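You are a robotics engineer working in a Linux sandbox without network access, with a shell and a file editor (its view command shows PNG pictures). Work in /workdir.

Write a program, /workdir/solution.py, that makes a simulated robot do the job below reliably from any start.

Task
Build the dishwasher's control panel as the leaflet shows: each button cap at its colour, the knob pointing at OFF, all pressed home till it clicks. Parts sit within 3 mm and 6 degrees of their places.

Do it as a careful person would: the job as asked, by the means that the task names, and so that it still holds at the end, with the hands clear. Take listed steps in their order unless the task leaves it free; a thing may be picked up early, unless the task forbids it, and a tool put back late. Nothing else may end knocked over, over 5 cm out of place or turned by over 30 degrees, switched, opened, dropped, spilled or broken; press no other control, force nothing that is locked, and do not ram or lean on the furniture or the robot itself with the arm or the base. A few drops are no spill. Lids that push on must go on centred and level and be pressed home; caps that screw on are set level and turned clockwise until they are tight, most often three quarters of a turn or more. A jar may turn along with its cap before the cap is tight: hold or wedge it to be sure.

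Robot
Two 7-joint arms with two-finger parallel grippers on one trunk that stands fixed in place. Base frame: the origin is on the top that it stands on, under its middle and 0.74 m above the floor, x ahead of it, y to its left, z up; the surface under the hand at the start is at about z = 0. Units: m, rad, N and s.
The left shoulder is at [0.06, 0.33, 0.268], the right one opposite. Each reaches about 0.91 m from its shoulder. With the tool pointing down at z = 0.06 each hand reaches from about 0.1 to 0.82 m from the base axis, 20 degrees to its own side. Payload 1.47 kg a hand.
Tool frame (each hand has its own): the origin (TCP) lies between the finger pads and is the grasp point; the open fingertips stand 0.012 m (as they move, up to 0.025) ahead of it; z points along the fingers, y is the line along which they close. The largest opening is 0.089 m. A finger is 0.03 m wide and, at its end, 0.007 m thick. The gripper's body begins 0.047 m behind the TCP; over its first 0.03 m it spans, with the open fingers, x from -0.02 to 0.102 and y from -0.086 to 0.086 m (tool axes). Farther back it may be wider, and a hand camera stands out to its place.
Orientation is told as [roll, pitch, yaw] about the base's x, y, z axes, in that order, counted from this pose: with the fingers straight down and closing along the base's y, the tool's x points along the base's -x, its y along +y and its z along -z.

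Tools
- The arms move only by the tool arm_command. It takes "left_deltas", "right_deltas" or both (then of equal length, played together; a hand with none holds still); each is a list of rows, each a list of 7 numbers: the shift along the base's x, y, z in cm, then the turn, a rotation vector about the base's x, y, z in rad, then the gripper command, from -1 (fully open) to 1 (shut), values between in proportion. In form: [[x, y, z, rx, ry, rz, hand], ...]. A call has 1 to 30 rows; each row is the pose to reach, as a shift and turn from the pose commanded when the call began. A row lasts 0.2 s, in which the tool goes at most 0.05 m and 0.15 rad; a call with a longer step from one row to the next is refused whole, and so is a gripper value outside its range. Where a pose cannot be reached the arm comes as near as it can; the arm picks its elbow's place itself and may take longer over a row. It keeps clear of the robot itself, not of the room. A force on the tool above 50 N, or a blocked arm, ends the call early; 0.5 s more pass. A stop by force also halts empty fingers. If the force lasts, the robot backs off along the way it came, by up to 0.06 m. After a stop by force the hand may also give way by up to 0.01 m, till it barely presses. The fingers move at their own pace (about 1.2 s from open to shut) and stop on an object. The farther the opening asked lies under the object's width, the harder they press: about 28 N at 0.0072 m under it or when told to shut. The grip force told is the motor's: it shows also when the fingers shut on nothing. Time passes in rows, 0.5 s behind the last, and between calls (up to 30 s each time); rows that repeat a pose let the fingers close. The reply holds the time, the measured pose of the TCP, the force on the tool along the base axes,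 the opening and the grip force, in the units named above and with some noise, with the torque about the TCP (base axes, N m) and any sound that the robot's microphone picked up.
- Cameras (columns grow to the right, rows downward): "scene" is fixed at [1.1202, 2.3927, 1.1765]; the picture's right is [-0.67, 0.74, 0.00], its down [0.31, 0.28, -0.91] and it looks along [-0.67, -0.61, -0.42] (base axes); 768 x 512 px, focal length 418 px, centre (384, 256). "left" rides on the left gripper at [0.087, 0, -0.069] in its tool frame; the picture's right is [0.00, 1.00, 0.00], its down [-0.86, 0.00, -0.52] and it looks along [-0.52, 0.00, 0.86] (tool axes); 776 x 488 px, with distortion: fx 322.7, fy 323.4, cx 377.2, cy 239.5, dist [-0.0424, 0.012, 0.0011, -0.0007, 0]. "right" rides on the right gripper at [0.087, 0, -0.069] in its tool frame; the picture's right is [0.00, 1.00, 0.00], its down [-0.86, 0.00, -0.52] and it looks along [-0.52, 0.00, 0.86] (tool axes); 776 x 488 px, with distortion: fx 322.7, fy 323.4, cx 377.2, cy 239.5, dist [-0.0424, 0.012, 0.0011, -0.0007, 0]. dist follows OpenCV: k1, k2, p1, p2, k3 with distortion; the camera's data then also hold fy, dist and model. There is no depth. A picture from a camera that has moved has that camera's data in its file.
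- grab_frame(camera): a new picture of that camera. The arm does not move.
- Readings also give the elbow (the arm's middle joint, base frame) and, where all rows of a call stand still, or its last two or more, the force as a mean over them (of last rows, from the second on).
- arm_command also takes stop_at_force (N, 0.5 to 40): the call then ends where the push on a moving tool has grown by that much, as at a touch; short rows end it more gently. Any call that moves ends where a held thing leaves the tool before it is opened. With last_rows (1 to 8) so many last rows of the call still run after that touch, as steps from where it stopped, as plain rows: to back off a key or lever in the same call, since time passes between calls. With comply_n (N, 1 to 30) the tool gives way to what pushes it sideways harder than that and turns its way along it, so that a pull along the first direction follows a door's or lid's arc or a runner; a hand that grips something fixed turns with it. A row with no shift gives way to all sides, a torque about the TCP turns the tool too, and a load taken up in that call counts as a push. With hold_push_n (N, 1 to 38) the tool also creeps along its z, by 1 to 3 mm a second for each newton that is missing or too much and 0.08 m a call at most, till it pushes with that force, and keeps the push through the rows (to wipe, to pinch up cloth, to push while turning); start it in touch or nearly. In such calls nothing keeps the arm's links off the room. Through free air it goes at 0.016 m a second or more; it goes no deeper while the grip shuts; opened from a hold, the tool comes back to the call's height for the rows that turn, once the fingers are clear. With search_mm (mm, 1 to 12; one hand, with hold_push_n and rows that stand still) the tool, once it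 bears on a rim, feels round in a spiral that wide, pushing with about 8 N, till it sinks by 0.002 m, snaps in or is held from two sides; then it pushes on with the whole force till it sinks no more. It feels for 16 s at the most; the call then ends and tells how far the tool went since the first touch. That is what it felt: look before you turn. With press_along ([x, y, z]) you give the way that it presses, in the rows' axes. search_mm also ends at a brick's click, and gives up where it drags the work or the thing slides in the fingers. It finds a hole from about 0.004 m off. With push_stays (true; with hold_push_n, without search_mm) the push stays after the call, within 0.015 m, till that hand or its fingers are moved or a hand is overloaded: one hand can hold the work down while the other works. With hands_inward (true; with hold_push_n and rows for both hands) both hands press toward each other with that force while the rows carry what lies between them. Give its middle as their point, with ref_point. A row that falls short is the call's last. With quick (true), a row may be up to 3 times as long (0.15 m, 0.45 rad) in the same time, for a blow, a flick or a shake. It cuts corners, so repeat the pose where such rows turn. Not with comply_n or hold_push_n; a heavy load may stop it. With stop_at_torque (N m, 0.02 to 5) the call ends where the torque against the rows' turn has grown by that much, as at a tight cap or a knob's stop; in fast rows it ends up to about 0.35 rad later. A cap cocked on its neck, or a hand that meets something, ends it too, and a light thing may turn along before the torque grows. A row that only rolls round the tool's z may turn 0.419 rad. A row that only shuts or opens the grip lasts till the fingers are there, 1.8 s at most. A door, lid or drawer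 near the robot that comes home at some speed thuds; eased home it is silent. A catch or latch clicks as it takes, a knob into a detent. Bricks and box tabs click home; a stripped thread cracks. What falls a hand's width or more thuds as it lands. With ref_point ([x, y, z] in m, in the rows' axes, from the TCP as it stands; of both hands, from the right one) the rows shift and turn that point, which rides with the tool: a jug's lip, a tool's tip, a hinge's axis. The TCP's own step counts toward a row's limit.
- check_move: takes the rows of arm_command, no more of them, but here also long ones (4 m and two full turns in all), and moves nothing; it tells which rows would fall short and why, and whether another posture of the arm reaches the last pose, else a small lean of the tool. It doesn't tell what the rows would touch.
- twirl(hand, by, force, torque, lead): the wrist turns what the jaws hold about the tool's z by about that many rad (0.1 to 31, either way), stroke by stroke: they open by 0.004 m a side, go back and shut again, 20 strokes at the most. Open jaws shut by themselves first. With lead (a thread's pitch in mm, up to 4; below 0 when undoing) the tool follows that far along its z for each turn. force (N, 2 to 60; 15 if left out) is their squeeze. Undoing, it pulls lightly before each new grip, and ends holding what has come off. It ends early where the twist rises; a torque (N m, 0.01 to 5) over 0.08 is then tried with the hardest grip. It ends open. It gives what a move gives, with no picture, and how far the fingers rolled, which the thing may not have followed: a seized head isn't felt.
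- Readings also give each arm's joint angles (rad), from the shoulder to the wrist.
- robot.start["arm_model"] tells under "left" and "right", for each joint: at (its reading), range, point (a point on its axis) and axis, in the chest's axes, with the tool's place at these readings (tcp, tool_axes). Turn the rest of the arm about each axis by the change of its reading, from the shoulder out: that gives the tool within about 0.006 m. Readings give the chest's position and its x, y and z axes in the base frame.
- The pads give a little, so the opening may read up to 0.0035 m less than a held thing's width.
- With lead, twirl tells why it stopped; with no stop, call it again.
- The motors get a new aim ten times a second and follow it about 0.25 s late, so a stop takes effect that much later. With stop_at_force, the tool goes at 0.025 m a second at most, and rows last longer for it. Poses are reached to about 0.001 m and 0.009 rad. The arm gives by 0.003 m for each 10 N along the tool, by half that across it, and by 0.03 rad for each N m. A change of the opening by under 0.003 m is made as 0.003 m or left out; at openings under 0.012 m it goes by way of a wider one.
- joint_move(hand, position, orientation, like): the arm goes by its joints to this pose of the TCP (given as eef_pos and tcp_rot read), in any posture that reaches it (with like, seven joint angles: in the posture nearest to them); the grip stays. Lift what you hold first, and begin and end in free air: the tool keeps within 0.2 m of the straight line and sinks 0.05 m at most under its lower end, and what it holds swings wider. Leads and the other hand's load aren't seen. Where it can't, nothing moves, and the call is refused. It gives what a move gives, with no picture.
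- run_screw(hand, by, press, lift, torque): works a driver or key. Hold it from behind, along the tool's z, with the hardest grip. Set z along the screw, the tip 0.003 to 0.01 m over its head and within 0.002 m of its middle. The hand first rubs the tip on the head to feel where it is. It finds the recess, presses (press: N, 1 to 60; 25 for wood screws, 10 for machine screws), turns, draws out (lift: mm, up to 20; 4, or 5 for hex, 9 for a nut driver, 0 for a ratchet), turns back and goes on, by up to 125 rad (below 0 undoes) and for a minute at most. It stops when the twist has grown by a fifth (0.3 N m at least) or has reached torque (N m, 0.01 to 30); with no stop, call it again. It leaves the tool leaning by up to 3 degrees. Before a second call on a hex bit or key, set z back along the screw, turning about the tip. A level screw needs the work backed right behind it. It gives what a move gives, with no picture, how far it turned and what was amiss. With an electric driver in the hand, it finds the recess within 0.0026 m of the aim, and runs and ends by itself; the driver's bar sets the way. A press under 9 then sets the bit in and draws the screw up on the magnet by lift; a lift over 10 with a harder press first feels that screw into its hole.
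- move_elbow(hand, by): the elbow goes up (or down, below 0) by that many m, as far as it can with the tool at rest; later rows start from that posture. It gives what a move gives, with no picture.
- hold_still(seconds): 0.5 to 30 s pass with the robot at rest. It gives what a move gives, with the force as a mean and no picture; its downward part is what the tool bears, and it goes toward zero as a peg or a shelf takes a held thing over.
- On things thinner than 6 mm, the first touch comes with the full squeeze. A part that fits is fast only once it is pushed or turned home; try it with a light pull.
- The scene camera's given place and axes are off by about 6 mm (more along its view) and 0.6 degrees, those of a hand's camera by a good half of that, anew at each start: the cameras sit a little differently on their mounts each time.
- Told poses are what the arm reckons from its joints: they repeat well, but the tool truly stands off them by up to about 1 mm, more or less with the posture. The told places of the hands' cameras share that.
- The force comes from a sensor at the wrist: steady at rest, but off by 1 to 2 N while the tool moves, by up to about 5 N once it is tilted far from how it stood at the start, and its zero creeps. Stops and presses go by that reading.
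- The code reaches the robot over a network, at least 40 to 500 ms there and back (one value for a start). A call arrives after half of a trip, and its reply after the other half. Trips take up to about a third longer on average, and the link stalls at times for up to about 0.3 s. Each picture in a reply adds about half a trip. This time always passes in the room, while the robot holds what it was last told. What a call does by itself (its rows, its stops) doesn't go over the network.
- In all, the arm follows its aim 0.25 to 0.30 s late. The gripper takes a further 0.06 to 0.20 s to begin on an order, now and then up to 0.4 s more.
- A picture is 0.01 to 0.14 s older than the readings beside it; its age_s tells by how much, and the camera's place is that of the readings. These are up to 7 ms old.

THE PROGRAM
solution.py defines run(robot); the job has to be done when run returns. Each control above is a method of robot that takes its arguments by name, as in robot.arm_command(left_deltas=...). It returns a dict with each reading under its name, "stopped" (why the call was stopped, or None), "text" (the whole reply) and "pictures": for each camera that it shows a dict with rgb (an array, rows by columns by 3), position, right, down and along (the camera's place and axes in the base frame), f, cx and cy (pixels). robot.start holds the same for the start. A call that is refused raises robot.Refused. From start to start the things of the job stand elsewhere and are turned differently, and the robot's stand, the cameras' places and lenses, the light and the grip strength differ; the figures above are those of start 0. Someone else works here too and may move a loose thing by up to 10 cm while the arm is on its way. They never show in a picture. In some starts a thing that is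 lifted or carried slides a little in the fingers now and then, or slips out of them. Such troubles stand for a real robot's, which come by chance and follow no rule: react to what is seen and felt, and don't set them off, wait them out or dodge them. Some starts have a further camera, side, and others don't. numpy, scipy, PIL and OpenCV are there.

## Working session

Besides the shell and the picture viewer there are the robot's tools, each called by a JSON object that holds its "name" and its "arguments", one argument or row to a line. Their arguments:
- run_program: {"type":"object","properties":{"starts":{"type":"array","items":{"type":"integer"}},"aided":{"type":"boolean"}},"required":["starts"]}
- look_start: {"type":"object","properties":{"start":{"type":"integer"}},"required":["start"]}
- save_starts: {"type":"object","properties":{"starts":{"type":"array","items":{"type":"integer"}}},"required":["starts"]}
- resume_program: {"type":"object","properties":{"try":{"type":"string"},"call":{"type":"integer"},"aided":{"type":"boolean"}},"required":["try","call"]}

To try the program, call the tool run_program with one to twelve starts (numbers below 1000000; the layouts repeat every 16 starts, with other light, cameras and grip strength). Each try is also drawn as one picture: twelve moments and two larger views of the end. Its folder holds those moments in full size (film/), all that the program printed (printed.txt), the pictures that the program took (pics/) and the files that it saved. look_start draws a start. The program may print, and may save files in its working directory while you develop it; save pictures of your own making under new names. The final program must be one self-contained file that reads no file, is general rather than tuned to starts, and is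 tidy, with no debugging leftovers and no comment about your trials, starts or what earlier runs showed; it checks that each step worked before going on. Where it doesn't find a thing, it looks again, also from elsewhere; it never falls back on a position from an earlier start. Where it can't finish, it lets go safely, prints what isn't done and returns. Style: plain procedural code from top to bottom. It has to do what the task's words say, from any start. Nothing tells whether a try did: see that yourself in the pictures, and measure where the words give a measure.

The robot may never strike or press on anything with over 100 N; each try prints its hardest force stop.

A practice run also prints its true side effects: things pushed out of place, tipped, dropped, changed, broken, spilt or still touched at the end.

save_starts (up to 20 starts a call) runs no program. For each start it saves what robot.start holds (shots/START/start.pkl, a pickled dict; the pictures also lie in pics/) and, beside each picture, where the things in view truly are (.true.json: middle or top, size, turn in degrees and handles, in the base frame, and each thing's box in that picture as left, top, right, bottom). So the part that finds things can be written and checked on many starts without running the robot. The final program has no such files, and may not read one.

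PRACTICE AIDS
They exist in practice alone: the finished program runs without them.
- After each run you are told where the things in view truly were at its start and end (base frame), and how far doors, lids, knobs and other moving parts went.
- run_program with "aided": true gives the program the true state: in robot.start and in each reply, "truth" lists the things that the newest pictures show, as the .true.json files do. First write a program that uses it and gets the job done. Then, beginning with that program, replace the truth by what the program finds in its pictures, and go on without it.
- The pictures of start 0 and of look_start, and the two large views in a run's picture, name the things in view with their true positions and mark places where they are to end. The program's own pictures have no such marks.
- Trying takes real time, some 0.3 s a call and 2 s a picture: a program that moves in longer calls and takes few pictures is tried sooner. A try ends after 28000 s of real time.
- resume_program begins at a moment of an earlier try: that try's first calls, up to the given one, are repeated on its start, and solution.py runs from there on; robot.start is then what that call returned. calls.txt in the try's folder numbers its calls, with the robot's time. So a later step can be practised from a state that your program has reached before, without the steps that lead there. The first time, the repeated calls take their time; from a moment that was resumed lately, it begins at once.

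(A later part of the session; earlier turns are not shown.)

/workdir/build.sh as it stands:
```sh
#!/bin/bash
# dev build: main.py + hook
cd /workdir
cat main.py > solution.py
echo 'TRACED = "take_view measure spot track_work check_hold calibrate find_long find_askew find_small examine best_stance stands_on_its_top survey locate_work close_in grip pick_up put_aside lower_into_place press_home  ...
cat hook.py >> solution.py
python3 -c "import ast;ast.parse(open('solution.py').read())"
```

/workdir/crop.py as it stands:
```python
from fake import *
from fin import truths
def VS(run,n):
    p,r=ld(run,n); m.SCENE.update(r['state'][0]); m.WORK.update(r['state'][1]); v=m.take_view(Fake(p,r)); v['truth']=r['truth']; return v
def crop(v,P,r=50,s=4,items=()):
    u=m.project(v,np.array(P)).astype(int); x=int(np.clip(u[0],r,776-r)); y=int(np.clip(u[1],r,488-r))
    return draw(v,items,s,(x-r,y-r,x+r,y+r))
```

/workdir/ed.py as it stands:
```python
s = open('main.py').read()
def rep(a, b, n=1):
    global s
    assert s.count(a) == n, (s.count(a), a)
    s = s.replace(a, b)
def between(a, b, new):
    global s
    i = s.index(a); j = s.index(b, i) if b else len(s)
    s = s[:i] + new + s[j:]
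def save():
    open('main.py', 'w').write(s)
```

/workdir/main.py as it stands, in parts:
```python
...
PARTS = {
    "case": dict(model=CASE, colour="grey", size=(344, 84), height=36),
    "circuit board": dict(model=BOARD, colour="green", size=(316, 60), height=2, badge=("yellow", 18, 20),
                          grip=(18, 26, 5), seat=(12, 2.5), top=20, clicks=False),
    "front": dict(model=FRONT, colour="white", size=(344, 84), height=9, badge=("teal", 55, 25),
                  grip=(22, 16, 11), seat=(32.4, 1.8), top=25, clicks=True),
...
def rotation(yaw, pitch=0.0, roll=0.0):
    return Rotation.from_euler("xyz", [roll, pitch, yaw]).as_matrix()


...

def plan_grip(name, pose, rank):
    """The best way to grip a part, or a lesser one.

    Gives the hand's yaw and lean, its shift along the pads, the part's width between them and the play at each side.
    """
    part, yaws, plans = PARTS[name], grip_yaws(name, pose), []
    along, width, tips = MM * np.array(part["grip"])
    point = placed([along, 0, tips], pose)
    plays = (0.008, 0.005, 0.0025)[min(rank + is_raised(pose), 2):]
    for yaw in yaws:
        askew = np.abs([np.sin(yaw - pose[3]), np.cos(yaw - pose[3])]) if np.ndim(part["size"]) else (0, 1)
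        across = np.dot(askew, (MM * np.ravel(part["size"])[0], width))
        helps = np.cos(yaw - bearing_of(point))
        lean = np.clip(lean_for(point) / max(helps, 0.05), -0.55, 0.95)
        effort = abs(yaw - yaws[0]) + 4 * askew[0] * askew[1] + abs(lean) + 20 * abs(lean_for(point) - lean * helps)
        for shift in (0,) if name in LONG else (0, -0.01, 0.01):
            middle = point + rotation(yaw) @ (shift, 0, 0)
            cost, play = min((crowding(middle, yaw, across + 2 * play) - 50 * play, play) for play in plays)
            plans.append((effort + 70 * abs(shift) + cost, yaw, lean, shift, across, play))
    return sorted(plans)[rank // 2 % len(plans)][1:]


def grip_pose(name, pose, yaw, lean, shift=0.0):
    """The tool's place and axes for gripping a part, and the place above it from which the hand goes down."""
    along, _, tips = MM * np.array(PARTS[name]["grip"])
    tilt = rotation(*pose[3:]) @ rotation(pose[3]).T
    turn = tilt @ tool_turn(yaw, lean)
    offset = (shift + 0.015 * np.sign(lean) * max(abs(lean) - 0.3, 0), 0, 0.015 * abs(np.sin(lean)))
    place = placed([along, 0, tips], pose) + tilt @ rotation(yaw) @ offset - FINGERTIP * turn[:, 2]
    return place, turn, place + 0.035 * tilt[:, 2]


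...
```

{"name": "run_program", "arguments": {
  "starts": [25,28,48,65,66,67,68,69,70,71,72,73]
}}

```text
start 25: the program ran to its end; ended at 614 s after 427 calls; force stops 0; side effects: none; picture: runs/022_start25/film.png
truly, at the start (base frame, m): panel case middle [0.53, 0.185, 0.027], turned -180.0 degrees; circuit board middle [0.53, 0.305, 0.019], turned -180.0 degrees; light guide middle [0.815, 0.24, 0.023], turned -180.0 degrees; button stem middle [0.75, 0.16, 0.026], turned -180.0 degrees; button stem middle [0.795, 0.16, 0.026], turned -180.0 degrees; button stem middle [0.84, 0.16, 0.026], turned -180.0 degrees; dial shaft middle [0.305, 0.16, 0.027], turned -180.0 degrees; relay middle [0.76, 0.31, 0.018], turned -180.0 degrees; relay middle [0.81, 0.31, 0.018], turned -180.0 degrees; buzzer middle [0.76, 0.24, 0.017], turned -180.0 degrees; panel front middle [0.53, 0.055, 0.022], turned -180.0 degrees; green button cap middle [0.315, 0.31, 0.015], turned -180.0 degrees; programme knob middle [0.28, 0.235, 0.018], turned -180.0 degrees; control panel leaflet middle [0.576, -0.159, 0.133], turned -172.0 degrees; control panel board middle [0.53, 0.18, 0.009], turned -180.0 degrees
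truly, at the end (base frame, m): panel case middle [0.531, 0.188, 0.027], turned 180.0 degrees; circuit board middle [0.531, 0.188, 0.031], turned 179.0 degrees; light guide middle [0.517, 0.187, 0.037], turned 179.0 degrees; panel front middle [0.531, 0.188, 0.053], turned 180.0 degrees; red button cap middle [0.487, 0.188, 0.056], turned 180.0 degrees; yellow button cap middle [0.46, 0.188, 0.056], turned -180.0 degrees; green button cap middle [0.433, 0.188, 0.056], turned -180.0 degrees; programme knob middle [0.399, 0.188, 0.058], turned -180.0 degrees; control panel board middle [0.53, 0.18, 0.009], turned -180.0 degrees; control panel leaflet middle [0.576, -0.159, 0.133], turned -172.0 degrees
The control panel is built.

start 28: the program ran to its end; ended at 619 s after 420 calls; force stops 0; side effects: none; picture: runs/022_start28/film.png
truly, at the start (base frame, m): panel case middle [0.53, 0.185, 0.027], turned 180.0 degrees; circuit board middle [0.53, 0.305, 0.019], turned 180.0 degrees; light guide middle [0.815, 0.24, 0.023], turned 180.0 degrees; button stem middle [0.75, 0.16, 0.026], turned 180.0 degrees; button stem middle [0.795, 0.16, 0.026], turned 180.0 degrees; button stem middle [0.84, 0.16, 0.026], turned 180.0 degrees; dial shaft middle [0.305, 0.16, 0.027], turned 180.0 degrees; relay middle [0.76, 0.31, 0.018], turned 180.0 degrees; relay middle [0.81, 0.31, 0.018], turned 180.0 degrees; panel front middle [0.53, 0.055, 0.022], turned 180.0 degrees; green button cap middle [0.315, 0.31, 0.015], turned 180.0 degrees; programme knob middle [0.28, 0.235, 0.018], turned 180.0 degrees; control panel leaflet middle [0.418, -0.155, 0.133], turned -178.0 degrees; control panel board middle [0.53, 0.18, 0.009], turned 180.0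 degrees
truly, at the end (base frame, m): panel case middle [0.533, 0.186, 0.027], turned 180.0 degrees; circuit board middle [0.534, 0.186, 0.031], turned -180.0 degrees; light guide middle [0.519, 0.186, 0.037], turned -180.0 degrees; panel front middle [0.533, 0.186, 0.053], turned -180.0 degrees; red button cap middle [0.489, 0.186, 0.056], turned 180.0 degrees; yellow button cap middle [0.462, 0.186, 0.056], turned 180.0 degrees; green button cap middle [0.435, 0.186, 0.056], turned 180.0 degrees; programme knob middle [0.401, 0.186, 0.058], turned 179.0 degrees; control panel board middle [0.53, 0.18, 0.009], turned -180.0 degrees; control panel leaflet middle [0.418, -0.155, 0.133], turned -178.0 degrees
The control panel is built.

start 48: the program ran to its end; ended at 629 s after 422 calls; force stops 0; side effects: none; picture: runs/022_start48/film.png
truly, at the start (base frame, m): panel case middle [0.53, 0.185, 0.027], turned 180.0 degrees; circuit board middle [0.53, 0.305, 0.019], turned 180.0 degrees; light guide middle [0.815, 0.24, 0.023], turned 180.0 degrees; button stem middle [0.75, 0.16, 0.026], turned 180.0 degrees; button stem middle [0.795, 0.16, 0.026], turned 180.0 degrees; button stem middle [0.84, 0.16, 0.026], turned 180.0 degrees; dial shaft middle [0.305, 0.16, 0.027], turned 180.0 degrees; relay middle [0.76, 0.31, 0.018], turned 180.0 degrees; relay middle [0.81, 0.31, 0.018], turned 180.0 degrees; buzzer middle [0.76, 0.24, 0.017], turned 180.0 degrees; panel front middle [0.53, 0.055, 0.022], turned 180.0 degrees; red button cap middle [0.263, 0.31, 0.015], turned 180.0 degrees; yellow button cap middle [0.211, 0.31, 0.015], turned 180.0 degrees; green button cap middle [0.315, 0.31, 0.015], turned 180.0 degrees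; programme knob middle [0.28, 0.235, 0.018], turned 180.0 degrees; control panel leaflet middle [0.557, -0.155, 0.133], turned -179.0 degrees
truly, at the end (base frame, m): panel case middle [0.532, 0.187, 0.027], turned 180.0 degrees; light guide middle [0.517, 0.187, 0.037], turned 180.0 degrees; panel front middle [0.532, 0.187, 0.053], turned -180.0 degrees; red button cap middle [0.488, 0.187, 0.056], turned 180.0 degrees; yellow button cap middle [0.461, 0.187, 0.056], turned -180.0 degrees; green button cap middle [0.434, 0.187, 0.056], turned 179.0 degrees; programme knob middle [0.4, 0.187, 0.058], turned 180.0 degrees; control panel board middle [0.53, 0.18, 0.009], turned -180.0 degrees; control panel leaflet middle [0.557, -0.155, 0.133], turned -179.0 degrees
The control panel is built.

start 65: the program ran to its end; ended at 640 s after 432 calls; force stops 0; side effects: none; picture: runs/022_start65/film.png
truly, at the start (base frame, m): panel case middle [0.53, 0.185, 0.027], turned -180.0 degrees; circuit board middle [0.53, 0.305, 0.019], turned -180.0 degrees; light guide middle [0.815, 0.24, 0.023], turned -180.0 degrees; button stem middle [0.75, 0.16, 0.026], turned -180.0 degrees; button stem middle [0.795, 0.16, 0.026], turned -180.0 degrees; button stem middle [0.84, 0.16, 0.026], turned -180.0 degrees; dial shaft middle [0.305, 0.16, 0.027], turned -180.0 degrees; relay middle [0.76, 0.31, 0.018], turned -180.0 degrees; relay middle [0.81, 0.31, 0.018], turned -180.0 degrees; buzzer middle [0.76, 0.24, 0.017], turned -180.0 degrees; panel front middle [0.53, 0.055, 0.022], turned -180.0 degrees; green button cap middle [0.315, 0.31, 0.015], turned -180.0 degrees; programme knob middle [0.28, 0.235, 0.018], turned -180.0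 degrees; control panel leaflet middle [0.462, -0.148, 0.133], turned -176.0 degrees; control panel board middle [0.53, 0.18, 0.009], turned -180.0 degrees
truly, at the end (base frame, m): panel case middle [0.534, 0.186, 0.027], turned 180.0 degrees; circuit board middle [0.534, 0.186, 0.031], turned -180.0 degrees; light guide middle [0.519, 0.186, 0.037], turned -180.0 degrees; relay middle [0.653, 0.186, 0.032], turned -180.0 degrees; relay middle [0.62, 0.186, 0.032], turned 179.0 degrees; panel front middle [0.534, 0.186, 0.053], turned 180.0 degrees; red button cap middle [0.49, 0.186, 0.056], turned 180.0 degrees; yellow button cap middle [0.463, 0.186, 0.056], turned -179.0 degrees; green button cap middle [0.436, 0.186, 0.056], turned 180.0 degrees; programme knob middle [0.402, 0.186, 0.058], turned 179.0 degrees; control panel board middle [0.53, 0.18, 0.009], turned -180.0 degrees; control panel leaflet middle [0.462, -0.148, 0.133], turned -176.0 degrees
The control panel is built.

start 66: the program ran to its end; ended at 583 s after 408 calls; force stops 0; side effects: none; picture: runs/022_start66/film.png
truly, at the start (base frame, m): panel case middle [0.53, 0.185, 0.027], turned 180.0 degrees; circuit board middle [0.53, 0.305, 0.019], turned 180.0 degrees; light guide middle [0.815, 0.24, 0.023], turned 180.0 degrees; button stem middle [0.75, 0.16, 0.026], turned 180.0 degrees; button stem middle [0.795, 0.16, 0.026], turned 180.0 degrees; button stem middle [0.84, 0.16, 0.026], turned 180.0 degrees; dial shaft middle [0.305, 0.16, 0.027], turned 180.0 degrees; relay middle [0.76, 0.31, 0.018], turned 180.0 degrees; relay middle [0.81, 0.31, 0.018], turned 180.0 degrees; buzzer middle [0.76, 0.24, 0.017], turned 180.0 degrees; panel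 front middle [0.53, 0.055, 0.022], turned 180.0 degrees; red button cap middle [0.263, 0.31, 0.015], turned 180.0 degrees; green button cap middle [0.315, 0.31, 0.015], turned 180.0 degrees; programme knob middle [0.28, 0.235, 0.018], turned 180.0 degrees; control panel leaflet middle [0.573, -0.162, 0.133], turned -175.0 degrees; control panel board middle [0.53, 0.18, 0.009], turned 180.0 degrees
truly, at the end (base frame, m): panel case middle [0.534, 0.185, 0.027], turned -180.0 degrees; light guide middle [0.519, 0.185, 0.037], turned -180.0 degrees; panel front middle [0.534, 0.185, 0.053], turned -180.0 degrees; red button cap middle [0.49, 0.185, 0.056], turned 180.0 degrees; yellow button cap middle [0.463, 0.185, 0.056], turned 171.0 degrees; green button cap middle [0.436, 0.185, 0.056], turned -180.0 degrees; programme knob middle [0.402, 0.184, 0.058], turned -180.0 degrees; control panel board middle [0.53, 0.18, 0.009], turned -180.0 degrees; control panel leaflet middle [0.573, -0.162, 0.133], turned -175.0 degrees
The control panel is built.

start 67: the program ran to its end; ended at 543 s after 400 calls; force stops 0; side effects: none; picture: runs/022_start67/film.png
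truly, at the start (base frame, m): panel case middle [0.53, 0.185, 0.027], turned 180.0 degrees; circuit board middle [0.53, 0.305, 0.019], turned 180.0 degrees; light guide middle [0.815, 0.24, 0.023], turned 180.0 degrees; button stem middle [0.75, 0.16, 0.026], turned 180.0 degrees; button stem middle [0.795, 0.16, 0.026], turned 180.0 degrees; button stem middle [0.84, 0.16, 0.026], turned 180.0 degrees; relay middle [0.76, 0.31, 0.018], turned 180.0 degrees; relay middle [0.81, 0.31, 0.018], turned 180.0 degrees; buzzer middle [0.76, 0.24, 0.017], turned 180.0 degrees; panel front middle [0.53, 0.055, 0.022], turned 180.0 degrees; green button cap middle [0.315, 0.31, 0.015], turned 180.0 degrees; programme knob middle [0.28, 0.235, 0.018], turned 180.0 degrees; control panel leaflet middle [0.558, -0.168, 0.133], turned -175.0 degrees; control panel board middle [0.53, 0.18, 0.009], turned 180.0 degrees
truly, at the end (base frame, m): panel case middle [0.531, 0.185, 0.027], turned 180.0 degrees; light guide middle [0.517, 0.184, 0.037], turned -180.0 degrees; panel front middle [0.531, 0.185, 0.053], turned -180.0 degrees; red button cap middle [0.487, 0.185, 0.056], turned 180.0 degrees; yellow button cap middle [0.46, 0.185, 0.056], turned -180.0 degrees; green button cap middle [0.433, 0.184, 0.056], turned 180.0 degrees; programme knob middle [0.399, 0.184, 0.058], turned 180.0 degrees; control panel board middle [0.53, 0.18, 0.009], turned 180.0 degrees; control panel leaflet middle [0.558, -0.168, 0.133], turned -175.0 degrees
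The control panel is built.

start 68: the program ran to its end; ended at 515 s after 400 calls; force stops 0; side effects: none; picture: runs/022_start68/film.png
truly, at the start (base frame, m): panel case middle [0.53, 0.185, 0.027], turned 180.0 degrees; circuit board middle [0.53, 0.305, 0.019], turned 180.0 degrees; light guide middle [0.815, 0.24, 0.023], turned 180.0 degrees; button stem middle [0.75, 0.16, 0.026], turned 180.0 degrees; button stem middle [0.795, 0.16, 0.026], turned 180.0 degrees; button stem middle [0.84, 0.16, 0.026], turned 180.0 degrees; dial shaft middle [0.305, 0.16, 0.027], turned 180.0 degrees; relay middle [0.76, 0.31, 0.018], turned 180.0 degrees; relay middle [0.81, 0.31, 0.018], turned 180.0 degrees; buzzer middle [0.76, 0.24, 0.017], turned 180.0 degrees; panel front middle [0.53, 0.055, 0.022], turned 180.0 degrees; red button cap middle [0.263, 0.31, 0.015], turned 180.0 degrees; green button cap middle [0.315, 0.31, 0.015], turned 180.0 degrees; programme knob middle [0.28, 0.235, 0.018], turned 180.0 degrees; control panel leaflet middle [0.616, -0.165, 0.133], turned 173.0 degrees; control panel board middle [0.53, 0.18, 0.009], turned 180.0 degrees
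truly, at the end (base frame, m): panel case middle [0.532, 0.187, 0.027], turned 180.0 degrees; light guide middle [0.518, 0.187, 0.037], turned 180.0 degrees; panel front middle [0.532, 0.187, 0.053], turned 180.0 degrees; red button cap middle [0.488, 0.187, 0.056], turned 180.0 degrees; yellow button cap middle [0.461, 0.187, 0.056], turned 177.0 degrees; green button cap middle [0.434, 0.188, 0.056], turned 180.0 degrees; programme knob middle [0.4, 0.188, 0.058], turned -179.0 degrees; control panel board middle [0.53, 0.18, 0.009], turned -180.0 degrees; control panel leaflet middle [0.616, -0.165, 0.133], turned 173.0 degrees
The control panel is built.

start 69: the program ran to its end; ended at 542 s after 427 calls; force stops 0; side effects: none; picture: runs/022_start69/film.png
truly, at the start (base frame, m): panel case middle [0.53, 0.185, 0.027], turned -180.0 degrees; circuit board middle [0.53, 0.305, 0.019], turned -180.0 degrees; light guide middle [0.815, 0.24, 0.023], turned -180.0 degrees; button stem middle [0.75, 0.16, 0.026], turned -180.0 degrees; button stem middle [0.795, 0.16, 0.026], turned -180.0 degrees; button stem middle [0.84, 0.16, 0.026], turned -180.0 degrees; dial shaft middle [0.305, 0.16, 0.027], turned -180.0 degrees; relay middle [0.76, 0.31, 0.018], turned -180.0 degrees; relay middle [0.81, 0.31, 0.018], turned -180.0 degrees; buzzer middle [0.76, 0.24, 0.017], turned -180.0 degrees; panel front middle [0.53, 0.055, 0.022], turned -180.0 degrees; red button cap middle [0.263, 0.31, 0.015], turned -180.0 degrees; yellow button cap middle [0.211, 0.31, 0.015], turned -180.0 degrees; green button cap middle [0.315, 0.31, 0.015], turned -180.0 degrees; programme knob middle [0.28, 0.235, 0.018], turned -180.0 degrees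; control panel leaflet middle [0.572, -0.149, 0.133], turned 177.0 degrees
truly, at the end (base frame, m): panel case middle [0.534, 0.187, 0.027], turned 180.0 degrees; circuit board middle [0.533, 0.187, 0.031], turned -180.0 degrees; light guide middle [0.519, 0.186, 0.037], turned 180.0 degrees; panel front middle [0.534, 0.187, 0.053], turned -180.0 degrees; red button cap middle [0.49, 0.187, 0.056], turned -178.0 degrees; yellow button cap middle [0.463, 0.187, 0.056], turned -179.0 degrees; green button cap middle [0.436, 0.187, 0.056], turned 180.0 degrees; programme knob middle [0.402, 0.187, 0.058], turned 179.0 degrees; control panel board middle [0.53, 0.18, 0.009], turned -180.0 degrees; control panel leaflet middle [0.572, -0.149, 0.133], turned 177.0 degrees
The control panel is built.

start 70: the program ran to its end; ended at 626 s after 416 calls; force stops 0; side effects: none; picture: runs/022_start70/film.png
truly, at the start (base frame, m): panel case middle [0.53, 0.185, 0.027], turned 180.0 degrees; circuit board middle [0.53, 0.305, 0.019], turned 180.0 degrees; light guide middle [0.815, 0.24, 0.023], turned 180.0 degrees; button stem middle [0.75, 0.16, 0.026], turned 180.0 degrees; button stem middle [0.795, 0.16, 0.026], turned 180.0 degrees; button stem middle [0.84, 0.16, 0.026], turned 180.0 degrees; dial shaft middle [0.305, 0.16, 0.027], turned 180.0 degrees; relay middle [0.76, 0.31, 0.018], turned 180.0 degrees; relay middle [0.81, 0.31, 0.018], turned 180.0 degrees; panel front middle [0.53, 0.055, 0.022], turned 180.0 degrees; red button cap middle [0.263, 0.31, 0.015], turned 180.0 degrees; green button cap middle [0.315, 0.31, 0.015], turned 180.0 degrees; programme knob middle [0.28, 0.235, 0.018], turned 180.0 degrees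; control panel board middle [0.53, 0.18, 0.009], turned 180.0 degrees; control panel leaflet middle [0.651, -0.156, 0.133], turned 173.0 degrees
truly, at the end (base frame, m): panel case middle [0.532, 0.185, 0.027], turned -180.0 degrees; light guide middle [0.518, 0.185, 0.037], turned -180.0 degrees; panel front middle [0.532, 0.185, 0.053], turned -180.0 degrees; red button cap middle [0.488, 0.185, 0.056], turned 180.0 degrees; yellow button cap middle [0.461, 0.185, 0.056], turned -180.0 degrees; green button cap middle [0.434, 0.185, 0.056], turned -144.0 degrees; programme knob middle [0.4, 0.185, 0.058], turned -179.0 degrees; control panel board middle [0.53, 0.18, 0.009], turned -180.0 degrees; control panel leaflet middle [0.651, -0.156, 0.133], turned 173.0 degrees
The control panel is built.

start 71: the program ran to its end; ended at 538 s after 395 calls; force stops 0; side effects: none; picture: runs/022_start71/film.png
truly, at the start (base frame, m): panel case middle [0.53, 0.185, 0.027], turned -180.0 degrees; circuit board middle [0.53, 0.305, 0.019], turned -180.0 degrees; light guide middle [0.815, 0.24, 0.023], turned -180.0 degrees; button stem middle [0.75, 0.16, 0.026], turned -180.0 degrees; button stem middle [0.795, 0.16, 0.026], turned -180.0 degrees; button stem middle [0.84, 0.16, 0.026], turned -180.0 degrees; dial shaft middle [0.305, 0.16, 0.027], turned -180.0 degrees; relay middle [0.76, 0.31, 0.018], turned -180.0 degrees; relay middle [0.81, 0.31, 0.018], turned -180.0 degrees; buzzer middle [0.76, 0.24, 0.017], turned -180.0 degrees; panel front middle [0.53, 0.055, 0.022], turned -180.0 degrees; green button cap middle [0.315, 0.31, 0.015], turned -180.0 degrees; programme knob middle [0.28, 0.235, 0.018], turned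 -180.0 degrees; control panel leaflet middle [0.566, -0.167, 0.133], turned 175.0 degrees; control panel board middle [0.53, 0.18, 0.009], turned -180.0 degrees
truly, at the end (base frame, m): panel case middle [0.532, 0.185, 0.027], turned -180.0 degrees; light guide middle [0.518, 0.185, 0.037], turned 179.0 degrees; panel front middle [0.532, 0.185, 0.053], turned -180.0 degrees; red button cap middle [0.488, 0.185, 0.056], turned 180.0 degrees; yellow button cap middle [0.461, 0.185, 0.056], turned 180.0 degrees; green button cap middle [0.434, 0.185, 0.056], turned 180.0 degrees; programme knob middle [0.4, 0.185, 0.058], turned -179.0 degrees; control panel board middle [0.53, 0.18, 0.009], turned -180.0 degrees; control panel leaflet middle [0.566, -0.167, 0.133], turned 175.0 degrees; cleaning kit board middle [0.53, -0.04, -0.103], turned -180.0 degrees
The control panel is built.

start 72: the program ran to its end; ended at 617 s after 443 calls; force stops 0; side effects: none; picture: runs/022_start72/film.png
truly, at the start (base frame, m): panel case middle [0.53, 0.185, 0.027], turned 180.0 degrees; circuit board middle [0.53, 0.305, 0.019], turned 180.0 degrees; button stem middle [0.75, 0.16, 0.026], turned 180.0 degrees; button stem middle [0.795, 0.16, 0.026], turned 180.0 degrees; button stem middle [0.84, 0.16, 0.026], turned 180.0 degrees; dial shaft middle [0.305, 0.16, 0.027], turned 180.0 degrees; relay middle [0.76, 0.31, 0.018], turned 180.0 degrees; relay middle [0.81, 0.31, 0.018], turned 180.0 degrees; buzzer middle [0.76, 0.24, 0.017], turned 180.0 degrees; panel front middle [0.53, 0.055, 0.022], turned 180.0 degrees; green button cap middle [0.315, 0.31, 0.015], turned 180.0 degrees; programme knob middle [0.28, 0.235, 0.018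], turned 180.0 degrees; control panel leaflet middle [0.587, -0.163, 0.133], turned -179.0 degrees; control panel board middle [0.53, 0.18, 0.009], turned 180.0 degrees
truly, at the end (base frame, m): panel case middle [0.534, 0.187, 0.027], turned 180.0 degrees; circuit board middle [0.534, 0.187, 0.031], turned 180.0 degrees; light guide middle [0.52, 0.186, 0.037], turned 180.0 degrees; panel front middle [0.534, 0.187, 0.053], turned 180.0 degrees; red button cap middle [0.49, 0.187, 0.056], turned -179.0 degrees; yellow button cap middle [0.463, 0.187, 0.056], turned -180.0 degrees; green button cap middle [0.436, 0.187, 0.056], turned -180.0 degrees; programme knob middle [0.402, 0.187, 0.058], turned -179.0 degrees; control panel board middle [0.53, 0.18, 0.009], turned -180.0 degrees; control panel leaflet middle [0.587, -0.163, 0.133], turned -179.0 degrees
The control panel is built.

start 73: the program ran to its end; ended at 584 s after 444 calls; force stops 0; side effects: none; picture: runs/022_start73/film.png
truly, at the start (base frame, m): panel case middle [0.53, 0.185, 0.027], turned -180.0 degrees; circuit board middle [0.53, 0.305, 0.019], turned -180.0 degrees; button stem middle [0.75, 0.16, 0.026], turned -180.0 degrees; button stem middle [0.795, 0.16, 0.026], turned -180.0 degrees; button stem middle [0.84, 0.16, 0.026], turned -180.0 degrees; relay middle [0.76, 0.31, 0.018], turned -180.0 degrees; relay middle [0.81, 0.31, 0.018], turned -180.0 degrees; buzzer middle [0.76, 0.24, 0.017], turned -180.0 degrees; panel front middle [0.53, 0.055, 0.022], turned -180.0 degrees; green button cap middle [0.315, 0.31, 0.015], turned -180.0 degrees; programme knob middle [0.28, 0.235, 0.018], turned -180.0 degrees; control panel leaflet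 middle [0.576, -0.159, 0.133], turned -172.0 degrees; control panel board middle [0.53, 0.18, 0.009], turned -180.0 degrees
truly, at the end (base frame, m): panel case middle [0.531, 0.184, 0.027], turned -180.0 degrees; light guide middle [0.518, 0.184, 0.037], turned 180.0 degrees; panel front middle [0.531, 0.184, 0.053], turned -180.0 degrees; red button cap middle [0.487, 0.184, 0.056], turned -180.0 degrees; yellow button cap middle [0.46, 0.183, 0.056], turned 167.0 degrees; green button cap middle [0.433, 0.183, 0.056], turned 179.0 degrees; programme knob middle [0.399, 0.183, 0.058], turned 179.0 degrees; control panel board middle [0.53, 0.18, 0.009], turned -180.0 degrees; control panel leaflet middle [0.576, -0.159, 0.133], turned -172.0 degrees
The control panel is built.
```

```bash
cd /workdir && python3 summ.py runs/022* | cut -c1-150; grep -n -A45 "fit_part \[, green" runs/022_start70/log.txt | cut -c1-150 | grep -v "track_work\|check_hold\|PIC"
```

```text
022_start25 #427 t614 The control panel is built.
     front, 0: L468 close_in  = None
     front, 0: L475 find_long  = P(437.8 61.4 9.0 y0.3 p0.0)
     knob, -132: #385 t551 arm 3  (280.6 237.1 63.4) F [-0.1, 0.5, -0.2] o0.0  stopped in row 1 (left hand): the held thing left the tool;
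     knob, -132: L656 put_aside  = [P(279.4 237.1 9.0 y-0.8 p0.0), False]
     knob, -132: L674 find_small  = [knob, P(282.0 237.4 9.0 y-11.0 p0.0)]
022_start28 #420 t619 The control panel is built.
     stem, -44: L319 7N #189 t282 arm 7 7 (482.7 185.4 65.2) F [-0.2, 0.
     knob, -132: L668 hold change [0.0, 0.0, 0.0, -1.6, 0.0, 0.0]
022_start48 #422 t629 The control panel is built.
     relay, 86: L165 hold change [-0.6, 0.0, 2.0, 0.0, 0.0, -0.2]
022_start65 #432 t640 The control panel is built.
     circuit board, 0: L80 7N #35 t66 arm 9 7 (549.2 185.1 50.4) F [0.1, 0.1, 
     yellow cap, -71: L587 7N #352 t527 arm 6 7 (469.9 185.0 85.0) F [0.4, 0.0
     yellow cap, -71: L598 7N #361 t539 arm 4 7 (469.8 186.0 81.8) F [-1.1, 0.
022_start66 #408 t583 The control panel is built.
     front, 0: L487 7N #286 t410 arm 5 7 (553.3 185.9 77.3) F [-0.8, -0
     yellow cap, -71: L576 7N #341 t488 arm 6 7 (471.7 184.9 83.7) F [-0.6, -0
     knob, -132: L654 hold change [0.0, 0.0, 0.0, 2.4, -0.1, 0.3]
022_start67 #400 t543 The control panel is built.
     front, 0: L452 close_in  = None
     front, 0: L459 find_long  = P(622.5 82.0 9.6 y0.2 p0.0)
022_start68 #400 t515 The control panel is built.
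     relay, 119: L122 7N #60 t88 arm 4 7 (645.9 185.5 57.1) F [-0.2, -0.5
     knob, -132: L643 hold change [0.0, 0.0, 0.0, 1.6, 0.0, 0.1]
022_start69 #427 t542 The control panel is built.
     front, 0: L455 close_in  = None
     front, 0: L462 find_long  = P(576.8 37.3 8.8 y-0.2 p0.0)
     yellow cap, -71: L592 7N #351 t448 arm 6 7 (468.7 185.9 84.8) F [-0.1, -0
022_start70 #416 t626 The control panel is built.
     green cap, -98: #354 t529 arm 5  (428.0 192.0 112.6) F [0.4, -0.4, -0.8] o0.0  stopped in row 5 (left hand): the held thing left the tool;
     green cap, -98: L605 put_aside  = [P(428.2 192.0 9.3 y0.1 p0.0), False]
     green cap, -98: L627 find_small  = [green cap, P(396.4 246.3 9.3 y0.0 p0.0)]
022_start71 #395 t538 The control panel is built.
     front, 0: L475 hold change [-1.6, 0.0, 0.1, 0.0, -0.1, -0.1]
     front, 0: L478 7N #277 t381 arm 5 7 (554.8 184.6 78.1) F [-1.3, -0
022_start72 #443 t616 The control panel is built.
     buzzer, 54: L237 close_in  = None
     buzzer, 54: L255 find_small  = [buzzer, P(859.7 246.5 9.8 y0.0 p0.0)]
     knob, -132: L695 hold change [0.0, 0.0, 0.0, 1.8, 0.0, 0.2]
022_start73 #444 t584 The control panel is built.
     front, 0: L501 7N #300 t389 arm 4 7 (552.6 185.1 79.2) F [-1.3, 0.
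     yellow cap, -71: L573 grip  = None
     yellow cap, -71: L591 find_small  = [yellow cap, P(209.3 307.8 10.8 y0.0 p0.0)]
     yellow cap, -71: L619 7N #369 t484 arm 4 7 (470.8 184.0 85.3) F [-0.8, 0.
580:> fit_part [, green cap, -98]
581-  > pick_up [, green cap, green cap, P(314.9 310.5 9.3 y0.0 p0.0)]
582-    > close_in [, green cap, P(314.9 310.5 9.3 y0.0 p0.0), 0, False]
583-      #341 t512 arm 1  (461.1 186.2 111.8) F [-0.1, -0.1, -0.5] o0.0  
584-      #342 t514 arm 5  (314.8 311.0 111.3) F [0.1, 0.0, -0.4] o36.0  
585-      #343 t515 arm 2  (314.8 311.9 71.5) F [0.0, -0.1, -0.3] o36.0  
587-      < measure [v46, green cap, P(314.9 310.5 9.3 y0.0 p0.0)] = [P(315.5 310.7 9.3 y0.0 p0.0), 0.544] 
588-    < close_in  = [P(315.5 310.7 9.3 y0.0 p0.0), [0.000, -0.001, 0]] 
589-    > grip [, green cap, P(315.5 310.7 9.3 y0.0 p0.0), [0.000, -0.001, 0]]
590-      #345 t516 arm 1  (315.9 311.2 71.5) F [-0.3, -0.5, -0.6] o36.0  
591-      #346 t518 arm 1  (315.9 311.2 71.6) F [-0.2, -0.4, -0.5] o36.0  
592-      #347 t518 arm 1  (315.1 310.4 71.4) F [-0.2, -0.4, -0.5] o36.0  
593-      #348 t520 arm 1  (315.1 310.4 71.4) F [-0.2, -0.3, -0.5] o36.0  
594-      #349 t520 arm 1  (315.8 311.1 72.4) F [-0.2, -0.3, -0.5] o36.0  
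595-      #350 t523 arm 8 5 (315.2 311.1 37.6) F [-0.2, -0.2, -0.4] o36.0  
596-      #351 t524 arm 1  (315.3 311.1 37.6) F [-0.2, -0.3, -0.3] o19.6  
597-      #352 t526 arm 5  (315.6 311.1 57.2) F [-0.1, -0.3, -0.8] o19.6  
598-      #353 t528 arm 3  (315.2 311.1 112.7) F [-0.1, -0.4, -1.1] o19.6  
599-    < grip  = [(0.2 0.0 28.3), R[  0.   0. 180.]] 
600-  < pick_up  = [(0.2 0.0 28.3), R[  0.   0. 180.]] 
601-  > lower_into_place [, green cap, -98, [(0.2 0.0 28.3), R[  0.   0. 180.]]]
602-    #354 t529 arm 5  (428.0 192.0 112.6) F [0.4, -0.4, -0.8] o0.0  stopped in row 5 (left hand): the held thing left the tool; 
603-  < lower_into_place  = [False, [(0.2 0.0 28.3), R[  0.   0. 180.]]] 
604-  > put_aside [, green cap, green cap, [(0.2 0.0 28.3), R[  0.   0. 180.]]]
605-  < put_aside  = [P(428.2 192.0 9.3 y0.1 p0.0), False] 
606-  > pick_up [, green cap, None, P(428.2 192.0 9.3 y0.1 p0.0)]
607-    > find_small [, green cap, P(428.2 192.0 9.3 y0.1 p0.0)]
608-      #355 t532 arm 1  (427.9 191.9 112.3) F [-0.1, -0.1, -0.6] o88.8  
609-      #356 t533 arm 4  (421.5 191.9 262.8) F [0.0, -0.9, -0.7] o88.8  
611-      > best_stance [[v47], green cap, P(433.8 166.3 50.7 y-90.0 p0.0)]
612-      < best_stance  = [0.390, green cap lying, P(436.1 170.1 50.7 y92.1 p0.0)] 
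613-      > best_stance [[v47], green cap, P(435.3 164.8 50.7 y0.0 p0.0)]
614-      < best_stance  = [0.390, green cap lying, P(436.1 170.1 50.7 y92.1 p0.0)] 
615-      > best_stance [[v47], green cap, P(396.0 246.1 9.3 y0.0 p0.0)]
616-      < best_stance  = [0.439, green cap lying, P(395.3 245.9 9.3 y145.4 p0.0)] 
617-      > examine [, green cap, P(395.3 245.9 9.3 y145.4 p0.0)]
618-        #358 t539 arm 6  (395.0 246.3 87.3) F [0.1, -0.7, -0.1] o88.8  
620-        #360 t542 arm 10  (395.1 245.9 87.4) F [0.1, -0.5, -0.6] o88.8  
622-        > best_stance [[v48, v49], green cap, P(395.3 245.9 9.3 y145.4 p0.0)]
623-        < best_stance  = [0.775, green cap, P(396.4 246.3 9.3 y0.0 p0.0)] 
624-        > stands_on_its_top [[v48, v49], green cap, P(396.4 246.3 9.3 y0.0 p0.0)]
625-        < stands_on_its_top  = False 
```

```bash
cd /workdir && for r in 022_start65 022_start73 022_start69; do echo == $r; awk '/> fit_part \[, yellow/{f=1} /> fit_part \[, green/{f=0} f' runs/$r/log.txt | grep -v "check_hold\|PIC\|best_stance" | cut -c1-135 | grep -v "arm 1  " ; done
```

```text
== 022_start65
> fit_part [, yellow cap, -71]
  > pick_up [, yellow cap, yellow cap, P(211.3 309.8 8.1 y0.0 p0.0)]
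    > close_in [, yellow cap, P(211.3 309.8 8.1 y0.0 p0.0), 0, False]
      #334 t501 arm 8  (218.5 310.6 113.1) F [0.4, 0.0, 0.6] o36.1  
      #335 t502 arm 2  (218.4 310.6 73.3) F [0.3, -0.2, 0.8] o36.1  
      < measure [v43, yellow cap, P(211.3 309.8 8.1 y0.0 p0.0)] = [P(210.6 310.1 8.1 y0.0 p0.0), 0.706] 
    < close_in  = [P(210.6 310.1 8.1 y0.0 p0.0), [0.000, -0.300, 0]] 
    > grip [, yellow cap, P(210.6 310.1 8.1 y0.0 p0.0), [0.000, -0.300, 0]]
      #342 t510 arm 8 5 (218.0 309.9 39.0) F [0.5, 0.0, 1.0] o36.1  
      #344 t514 arm 5  (218.6 309.6 59.7) F [0.3, -0.2, 0.7] o19.6  
      #345 t515 arm 3  (217.8 309.6 115.4) F [0.6, 0.0, 0.6] o19.6  
    < grip  = [(2.1 -0.0 31.7), R[  0.   17.2 180. ]] 
  < pick_up  = [(2.1 -0.0 31.7), R[  0.   17.2 180. ]] 
  > lower_into_place [, yellow cap, -71, [(2.1 -0.0 31.7), R[  0.   17.2 180. ]]]
    #346 t518 arm 8  (469.5 186.1 114.6) F [0.3, 0.0, 0.5] o19.6  
    < track_work [v44] = True P(533.6 186.0 8.1 y0.1 p0.0)
    < track_work [v45] = True P(533.7 185.9 8.1 y0.1 p0.0)
    #351 t526 arm 16 3 (469.8 185.2 85.8) F [0.4, -0.1, 1.9] o19.6  stopped in row 12 (left hand): the force on the tool changed
    #352 t527 arm 6 7 (469.9 185.0 85.0) F [0.4, 0.0, 0.7] o19.6  stopped in row 4 (left hand): the force on the tool changed 
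    #353 t529 arm 3  (470.4 185.6 104.7) F [0.4, 0.1, 0.7] o19.6  
    < track_work [v46] = True P(533.6 186.2 8.1 y0.1 p0.0)
    #360 t538 arm 16 3 (469.8 186.0 82.0) F [-0.2, 0.1, 1.5] o19.6  stopped in row 13 (left hand): the force on the tool changed
    #361 t539 arm 4 7 (469.8 186.0 81.8) F [-1.1, 0.0, 3.6] o19.6  stopped in row 4 (left hand): the force on the tool changed 
  < lower_into_place  = [True, [(2.1 -0.0 31.7), R[  0.   17.2 180. ]]] 
  #363 t542 arm 4  (469.9 185.9 120.9) F [0.3, -0.1, 0.5] o27.3  
  > press_home [, yellow cap, -71]
    #364 t544 arm 3  (462.7 186.6 110.4) F [0.3, 0.2, 0.4] o0.0  
    #366 t547 arm 9 3 (462.8 185.8 87.5) F [0.1, 0.0, 1.1] o0.0  stopped in row 7 (left hand): the force on the tool changed 
    #367 t550 arm 18 22 (462.2 186.2 86.2) F [-1.0, 0.5, 2.1] o0.0 snap stopped in row 9 (left hand): the force on the tool changed 
    #368 t551 arm 3  (461.9 186.5 105.8) F [0.2, 0.0, 0.1] o0.0  
  < press_home  = True 
< fit_part  = True 
== 022_start73
> fit_part [, yellow cap, -71]
  > pick_up [, yellow cap, yellow cap, P(209.0 309.7 10.8 y0.0 p0.0)]
    > close_in [, yellow cap, P(209.0 309.7 10.8 y0.0 p0.0), 0, False]
      #337 t439 arm 8  (216.3 309.8 115.7) F [0.0, -0.3, 0.0] o35.9  
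      #338 t440 arm 2  (216.5 309.9 75.6) F [0.2, 0.4, -0.1] o35.9  
      < measure [v43, yellow cap, P(209.0 309.7 10.8 y0.0 p0.0)] = [P(211.3 308.7 10.8 y0.0 p0.0), 0.691] 
    < close_in  = [P(211.3 308.7 10.8 y0.0 p0.0), [0.000, -0.312, 0]] 
    > grip [, yellow cap, P(211.3 308.7 10.8 y0.0 p0.0), [0.000, -0.312, 0]]
      #342 t444 arm 8 5 (218.6 308.5 42.3) F [0.4, 0.1, 0.4] o35.9  
    < grip  = None 
    #345 t449 arm 4  (218.1 308.0 117.5) F [0.1, -0.3, 0.4] o35.9  
    > find_small [, yellow cap, P(209.0 309.7 10.8 y0.0 p0.0)]
      #347 t452 arm 5  (279.8 309.8 277.6) F [0.5, 0.0, 0.1] o88.4  
      > examine [, yellow cap, P(209.5 308.2 10.8 y0.0 p0.0)]
        #349 t456 arm 6  (233.5 307.8 89.3) F [0.5, -0.1, 0.2] o88.4  
        #351 t459 arm 10  (233.5 308.0 88.9) F [0.1, -0.2, -0.4] o88.4  
        > stands_on_its_top [[v45, v46], yellow cap, P(209.3 307.8 10.8 y0.0 p0.0)]
        < stands_on_its_top  = False 
      < examine  = [yellow cap, P(209.3 307.8 10.8 y0.0 p0.0)] 
    < find_small  = [yellow cap, P(209.3 307.8 10.8 y0.0 p0.0)] 
    > close_in [, yellow cap, P(209.3 307.8 10.8 y0.0 p0.0), 1, True]
      #353 t462 arm 2  (233.6 308.2 116.8) F [0.6, 0.1, -0.2] o88.4  
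      #354 t464 arm 5  (215.9 307.9 117.1) F [0.5, 0.0, -0.5] o29.6  
      #355 t465 arm 2  (216.1 308.2 77.1) F [0.0, 0.0, -0.4] o29.6  
      < measure [v47, yellow cap, P(209.3 307.8 10.8 y0.0 p0.0)] = [P(209.9 308.1 10.8 y0.0 p0.0), 0.779] 
    < close_in  = [P(209.9 308.1 10.8 y0.0 p0.0), [0.000, -0.309, 0]] 
    > grip [, yellow cap, P(209.9 308.1 10.8 y0.0 p0.0), [0.000, -0.309, 0]]
      #359 t469 arm 8 5 (217.6 308.4 41.3) F [0.1, -0.1, -0.6] o29.6  
      #361 t472 arm 5  (218.0 308.2 61.6) F [0.4, 0.1, -0.5] o18.9  
      #362 t473 arm 3  (217.2 308.4 116.7) F [0.2, -0.1, -0.4] o18.9  
    < grip  = [(1.5 0.0 32.7), R[  0.   17.7 180. ]] 
  < pick_up  = [(1.5 0.0 32.7), R[  0.   17.7 180. ]] 
  > lower_into_place [, yellow cap, -71, [(1.5 0.0 32.7), R[  0.   17.7 180. ]]]
    #363 t476 arm 8  (470.1 186.1 116.7) F [-0.3, -0.1, 0.0] o18.9  
    < track_work [v48] = True P(532.7 184.2 10.8 y0.1 p0.0)
    < track_work [v49] = True P(532.6 184.2 10.8 y0.1 p0.0)
    #368 t483 arm 16 3 (470.7 184.1 85.2) F [0.0, 0.3, 2.0] o18.1  stopped in row 13 (left hand): the force on the tool changed
    #369 t484 arm 4 7 (470.8 184.0 85.3) F [-0.8, 0.3, 3.2] o17.8  stopped in row 4 (left hand): the force on the tool changed 
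  < lower_into_place  = [True, [(1.5 0.0 32.7), R[  0.   17.7 180. ]]] 
  #371 t487 arm 4  (470.5 184.4 124.6) F [0.1, 0.0, 0.1] o27.8  
  > press_home [, yellow cap, -71]
    #372 t488 arm 3  (461.3 183.7 112.9) F [0.3, -0.2, 0.4] o0.0  
    #375 t492 arm 9 3 (462.0 183.6 87.5) F [0.3, -0.1, 1.1] o0.0  stopped in row 9 (left hand): the force on the tool changed 
    #376 t495 arm 18 22 (461.3 183.6 86.3) F [-1.0, 0.2, 2.6] o0.0 snap stopped in row 9 (left hand): the force on the tool changed 
    #377 t496 arm 3  (460.5 183.1 106.6) F [0.3, 0.2, 0.3] o0.0  
  < press_home  = True 
< fit_part  = True 
== 022_start69
> fit_part [, yellow cap, -71]
  > pick_up [, yellow cap, yellow cap, P(209.9 311.3 8.8 y0.0 p0.0)]
    > close_in [, yellow cap, P(209.9 311.3 8.8 y0.0 p0.0), 0, False]
      #332 t426 arm 8  (218.0 311.1 114.4) F [-0.2, 0.0, 0.3] o36.1  
      #333 t427 arm 2  (217.8 311.2 74.0) F [-0.1, -0.2, 0.5] o36.1  
      < measure [v45, yellow cap, P(209.9 311.3 8.8 y0.0 p0.0)] = [P(209.5 311.3 8.8 y0.0 p0.0), 0.676] 
    < close_in  = [P(209.5 311.3 8.8 y0.0 p0.0), [0.000, -0.307, 0]] 
    > grip [, yellow cap, P(209.5 311.3 8.8 y0.0 p0.0), [0.000, -0.307, 0]]
      #340 t434 arm 8 5 (216.6 310.9 39.5) F [-0.3, 0.0, 0.3] o36.1  
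      #342 t437 arm 5  (216.7 311.4 59.6) F [-0.1, 0.0, 0.1] o19.6  
      #343 t438 arm 3  (216.2 310.9 115.0) F [0.1, -0.2, -0.1] o19.6  
    < grip  = [(2.6 -0.0 31.3), R[  0.   17.6 180. ]] 
  < pick_up  = [(2.6 -0.0 31.3), R[  0.   17.6 180. ]] 
  > lower_into_place [, yellow cap, -71, [(2.6 -0.0 31.3), R[  0.   17.6 180. ]]]
    #344 t441 arm 8  (466.8 186.5 114.7) F [-0.1, -0.3, 0.4] o19.6  
    < track_work [v46] = True P(532.0 186.5 8.8 y0.6 p0.0)
    < track_work [v47] = True P(532.0 186.5 8.8 y0.6 p0.0)
    #350 t447 arm 16 3 (468.9 186.4 86.0) F [0.0, -0.2, 1.4] o19.6  stopped in row 12 (left hand): the force on the tool changed
    #351 t448 arm 6 7 (468.7 185.9 84.8) F [-0.1, -0.2, 0.3] o19.6  stopped in row 5 (left hand): the force on the tool changed 
    #352 t450 arm 3  (468.7 186.4 105.0) F [-0.3, 0.0, 0.2] o19.6  
    < track_work [v48] = True P(532.1 186.6 8.8 y0.6 p0.0)
    #356 t455 arm 16 3 (467.4 185.8 82.0) F [-0.6, -0.1, 1.2] o19.6  stopped in row 13 (left hand): the force on the tool changed
  < lower_into_place  = [True, [(2.6 -0.0 31.3), R[  0.   17.6 180. ]]] 
  #358 t458 arm 4  (468.7 185.5 121.6) F [-0.1, -0.2, 0.2] o28.1  
  > press_home [, yellow cap, -71]
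    #359 t459 arm 3  (462.0 185.3 111.5) F [-0.1, 0.1, -0.1] o0.0  
    #365 t466 arm 9 3 (461.8 186.0 87.0) F [-0.1, 0.2, 0.9] o0.0  stopped in row 9 (left hand): the force on the tool changed 
    #366 t468 arm 18 22 (461.1 186.3 85.7) F [-0.7, 0.4, 2.0] o0.0 snap stopped in row 8 (left hand): the force on the tool changed 
    #367 t469 arm 3  (460.4 186.5 106.0) F [-0.2, -0.1, 0.0] o0.0  
  < press_home  = True 
< fit_part  = True 
```

```bash
cd /workdir && cp main.py main_v8.py && python3 - <<'E'
from ed import *
rep('''def plan_grip(name, pose, rank):''','''def pad_offset(name, lean, shift):
    """How far the middle of the pads lies from the part. A leaning hand takes it nearer to their low corner."""
    to_corner = 0.025 * abs(lean) if PARTS[name]["top"] <= 12 else 0.015 * max(abs(lean) - 0.3, 0)
    return np.clip(shift + np.sign(lean) * to_corner, -0.01, 0.01)


def plan_grip(name, pose, rank):''')
rep('''            middle = point + rotation(yaw) @ (shift, 0, 0)
''','''            middle = point + rotation(yaw) @ (pad_offset(name, lean, shift), 0, 0)
''')
rep('''    offset = (shift + 0.015 * np.sign(lean) * max(abs(lean) - 0.3, 0), 0, 0.015 * abs(np.sin(lean)))
''','''    offset = (pad_offset(name, lean, shift), 0, 0.015 * abs(np.sin(lean)))
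''')
save()
E
cat t23.py | head -40; sed -n 152,166p runs/020_start4/log.txt | cut -c1-170; sed -n 466,484p runs/020_start4/log.txt | cut -c1-170
```

```text
from crop import *
v=VS('016_start5','v8'); L=list(m.SCENE['loose'])+[('circuit board',m.SCENE['homes']['circuit board'])]
for i,(n,p) in enumerate(L):
    if n=='ring': continue
    m.SCENE['loose']=L[:i]+L[i+1:]
    print(n,np.array(m.plan_grip(n,p,0))*(1,1,1e3,1e3,1e3),np.array(m.plan_grip(n,p,2))*(1,1,1e3,1e3,1e3))
m.SCENE['loose']=[]
print(np.array(m.plan_grip('circuit board',np.array([.5307,.2582,.0087,0,0,0]),0))*(1,1,1e3,1e3,1e3))
v=VS('016_start4','v58')
for r in range(0,8,2): print(np.array(m.plan_grip('relay lying',np.array([.5965,.2088,.0235,2.525,0]),r))*(1,1,1e3,1e3,1e3))
    < find_small  = [stem lying, P(712.5 180.6 9.2 y72.0 p0.0)] 
    > close_in [, stem lying, P(712.5 180.6 9.2 y72.0 p0.0), 0, True]
      #74 t118 arm 2  (710.0 180.8 112.4) F [0.0, -0.2, -0.3] o88.8  
      #75 t119 arm 3  (721.3 177.7 112.8) F [0.0, -0.3, 0.2] o37.7  
      #76 t120 arm 2  (720.6 177.9 71.1) F [0.3, -0.1, 0.0] o37.7  
        #77 PIC v15 False
      < measure [v15, stem lying, P(712.5 180.6 9.2 y72.0 p0.0)] = [P(713.0 180.2 9.2 y71.4 p0.0), 0.600] 
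    < close_in  = [P(713.0 180.2 9.2 y-108.6 p0.0), [-0.325, 0.035, 0.010]] 
    > grip [, stem lying, P(713.0 180.2 9.2 y-108.6 p0.0), [-0.325, 0.035, 0.010]]
      #78 t121 arm 1  (720.9 177.0 71.6) F [0.4, -0.1, 0.0] o37.7  
      #79 t122 arm 1  (722.1 177.3 71.7) F [0.5, 0.0, 0.0] o37.7  
      #80 t123 arm 1  (722.0 177.2 71.6) F [0.4, 0.2, 0.0] o37.7  
      #81 t124 arm 7 5 (722.2 177.7 67.9) F [0.5, 0.3, -0.2] o37.7  stopped in row 3 (left hand): the force on the tool changed 
    < grip  = None 
    #82 t126 arm 3  (721.4 177.4 113.5) F [0.0, 0.1, -0.3] o37.7  
    < find_small  = [stem lying, P(712.8 180.5 9.2 y72.2 p0.0)] 
    > close_in [, stem lying, P(712.8 180.5 9.2 y72.2 p0.0), 0, True]
      #242 t362 arm 2  (710.3 180.4 112.4) F [0.7, -0.1, -0.4] o88.3  
      #243 t364 arm 3  (721.9 177.6 111.5) F [0.4, -0.1, -0.4] o38.4  
      #244 t365 arm 2  (721.5 177.7 70.7) F [0.4, 0.0, -0.5] o38.4  
        #245 PIC v56 False
      < measure [v56, stem lying, P(712.8 180.5 9.2 y72.2 p0.0)] = [P(712.9 180.4 9.2 y71.9 p0.0), 0.740] 
    < close_in  = [P(712.9 180.4 9.2 y-108.1 p0.0), [-0.317, 0.036, 0.010]] 
    > grip [, stem lying, P(712.9 180.4 9.2 y-108.1 p0.0), [-0.317, 0.036, 0.010]]
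      #246 t366 arm 1  (721.6 177.8 70.9) F [0.4, 0.0, -0.5] o38.4  
      #247 t368 arm 8 5 (722.0 177.5 35.3) F [0.7, 0.0, 0.0] o38.4  
      #248 t370 arm 1  (722.0 177.5 35.4) F [0.5, 0.4, 0.3] o32.8  
      #249 t371 arm 5  (721.8 177.4 55.7) F [0.3, -0.3, -0.5] o32.8  
      #250 t372 arm 3  (721.3 177.2 111.9) F [0.4, 0.1, -0.3] o32.8  
    < grip  = [(-10.5 0.0 25.8), R[ 90.    0.  177.9]] 
    > put_aside [, stem, stem lying, [(-10.5 0.0 25.8), R[ 90.    0.  177.9]]]
      #251 t376 arm 15  (599.8 329.8 111.6) F [0.4, -0.3, -0.5] o32.8  
      #252 t379 arm 5 5 (599.8 330.5 48.7) F [0.4, 0.2, -0.3] o32.8  
      #253 t382 arm 13 3 (600.2 330.7 35.5) F [0.1, 0.0, 0.3] o32.8  stopped in row 10 (left hand): the force on the tool changed
```

```bash
cd /workdir && ./build.sh && python3 t23.py
```

```text
front [-0.  0.  0. 16.  8.] [-0.   0.   0.  16.   2.5]
relay [ 0.01  0.29  0.   20.    8.  ] [  0.01   0.29 -10.    20.     2.5 ]
relay [-0.01  0.15  0.   20.    8.  ] [ -0.01   0.15 -10.    20.     2.5 ]
light guide [ 0.01  0.32  0.   32.    8.  ] [  0.01   0.32 -10.    32.     2.5 ]
buzzer [ 0.    0.17  0.   16.    8.  ] [-0.4   0.17  0.   16.    2.5 ]
stem [ 0.    0.18  0.   12.    8.  ] [-0.4   0.18  0.   12.    2.5 ]
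stem [ 0.    0.31  0.   12.    8.  ] [-0.4  0.3  0.  12.   2.5]
stem [ 0.    0.43  0.   12.    8.  ] [-0.4   0.43  0.   12.    2.5 ]
dial shaft [ 0.  0.  0. 16.  8.] [-0.4  0.   0.  16.   2.5]
knob [-0.02 -0.04  0.   36.    8.  ] [-0.22 -0.04  0.   36.    2.5 ]
red cap [ 0.   -0.12  0.   19.6   8.  ] [-0.4  -0.13  0.   19.6   2.5 ]
yellow cap [ 0.  -0.3  0.  19.6  8. ] [-0.4  -0.31  0.   19.6   2.5 ]
green cap [ 0.   0.   0.  19.6  8. ] [-0.4  0.   0.  19.6  2.5]
circuit board [-0.  0.  0. 26.  8.] [-0.   0.   0.  26.   2.5]
[ 0.   0.   0.  26.   2.5]
[ 1.57  0.    0.   26.24  5.  ]
[-0.62  0.   10.   20.    2.5 ]
[  1.57   0.   -10.    26.24   2.5 ]
[  0.95   0.   -10.    18.     2.5 ]
```

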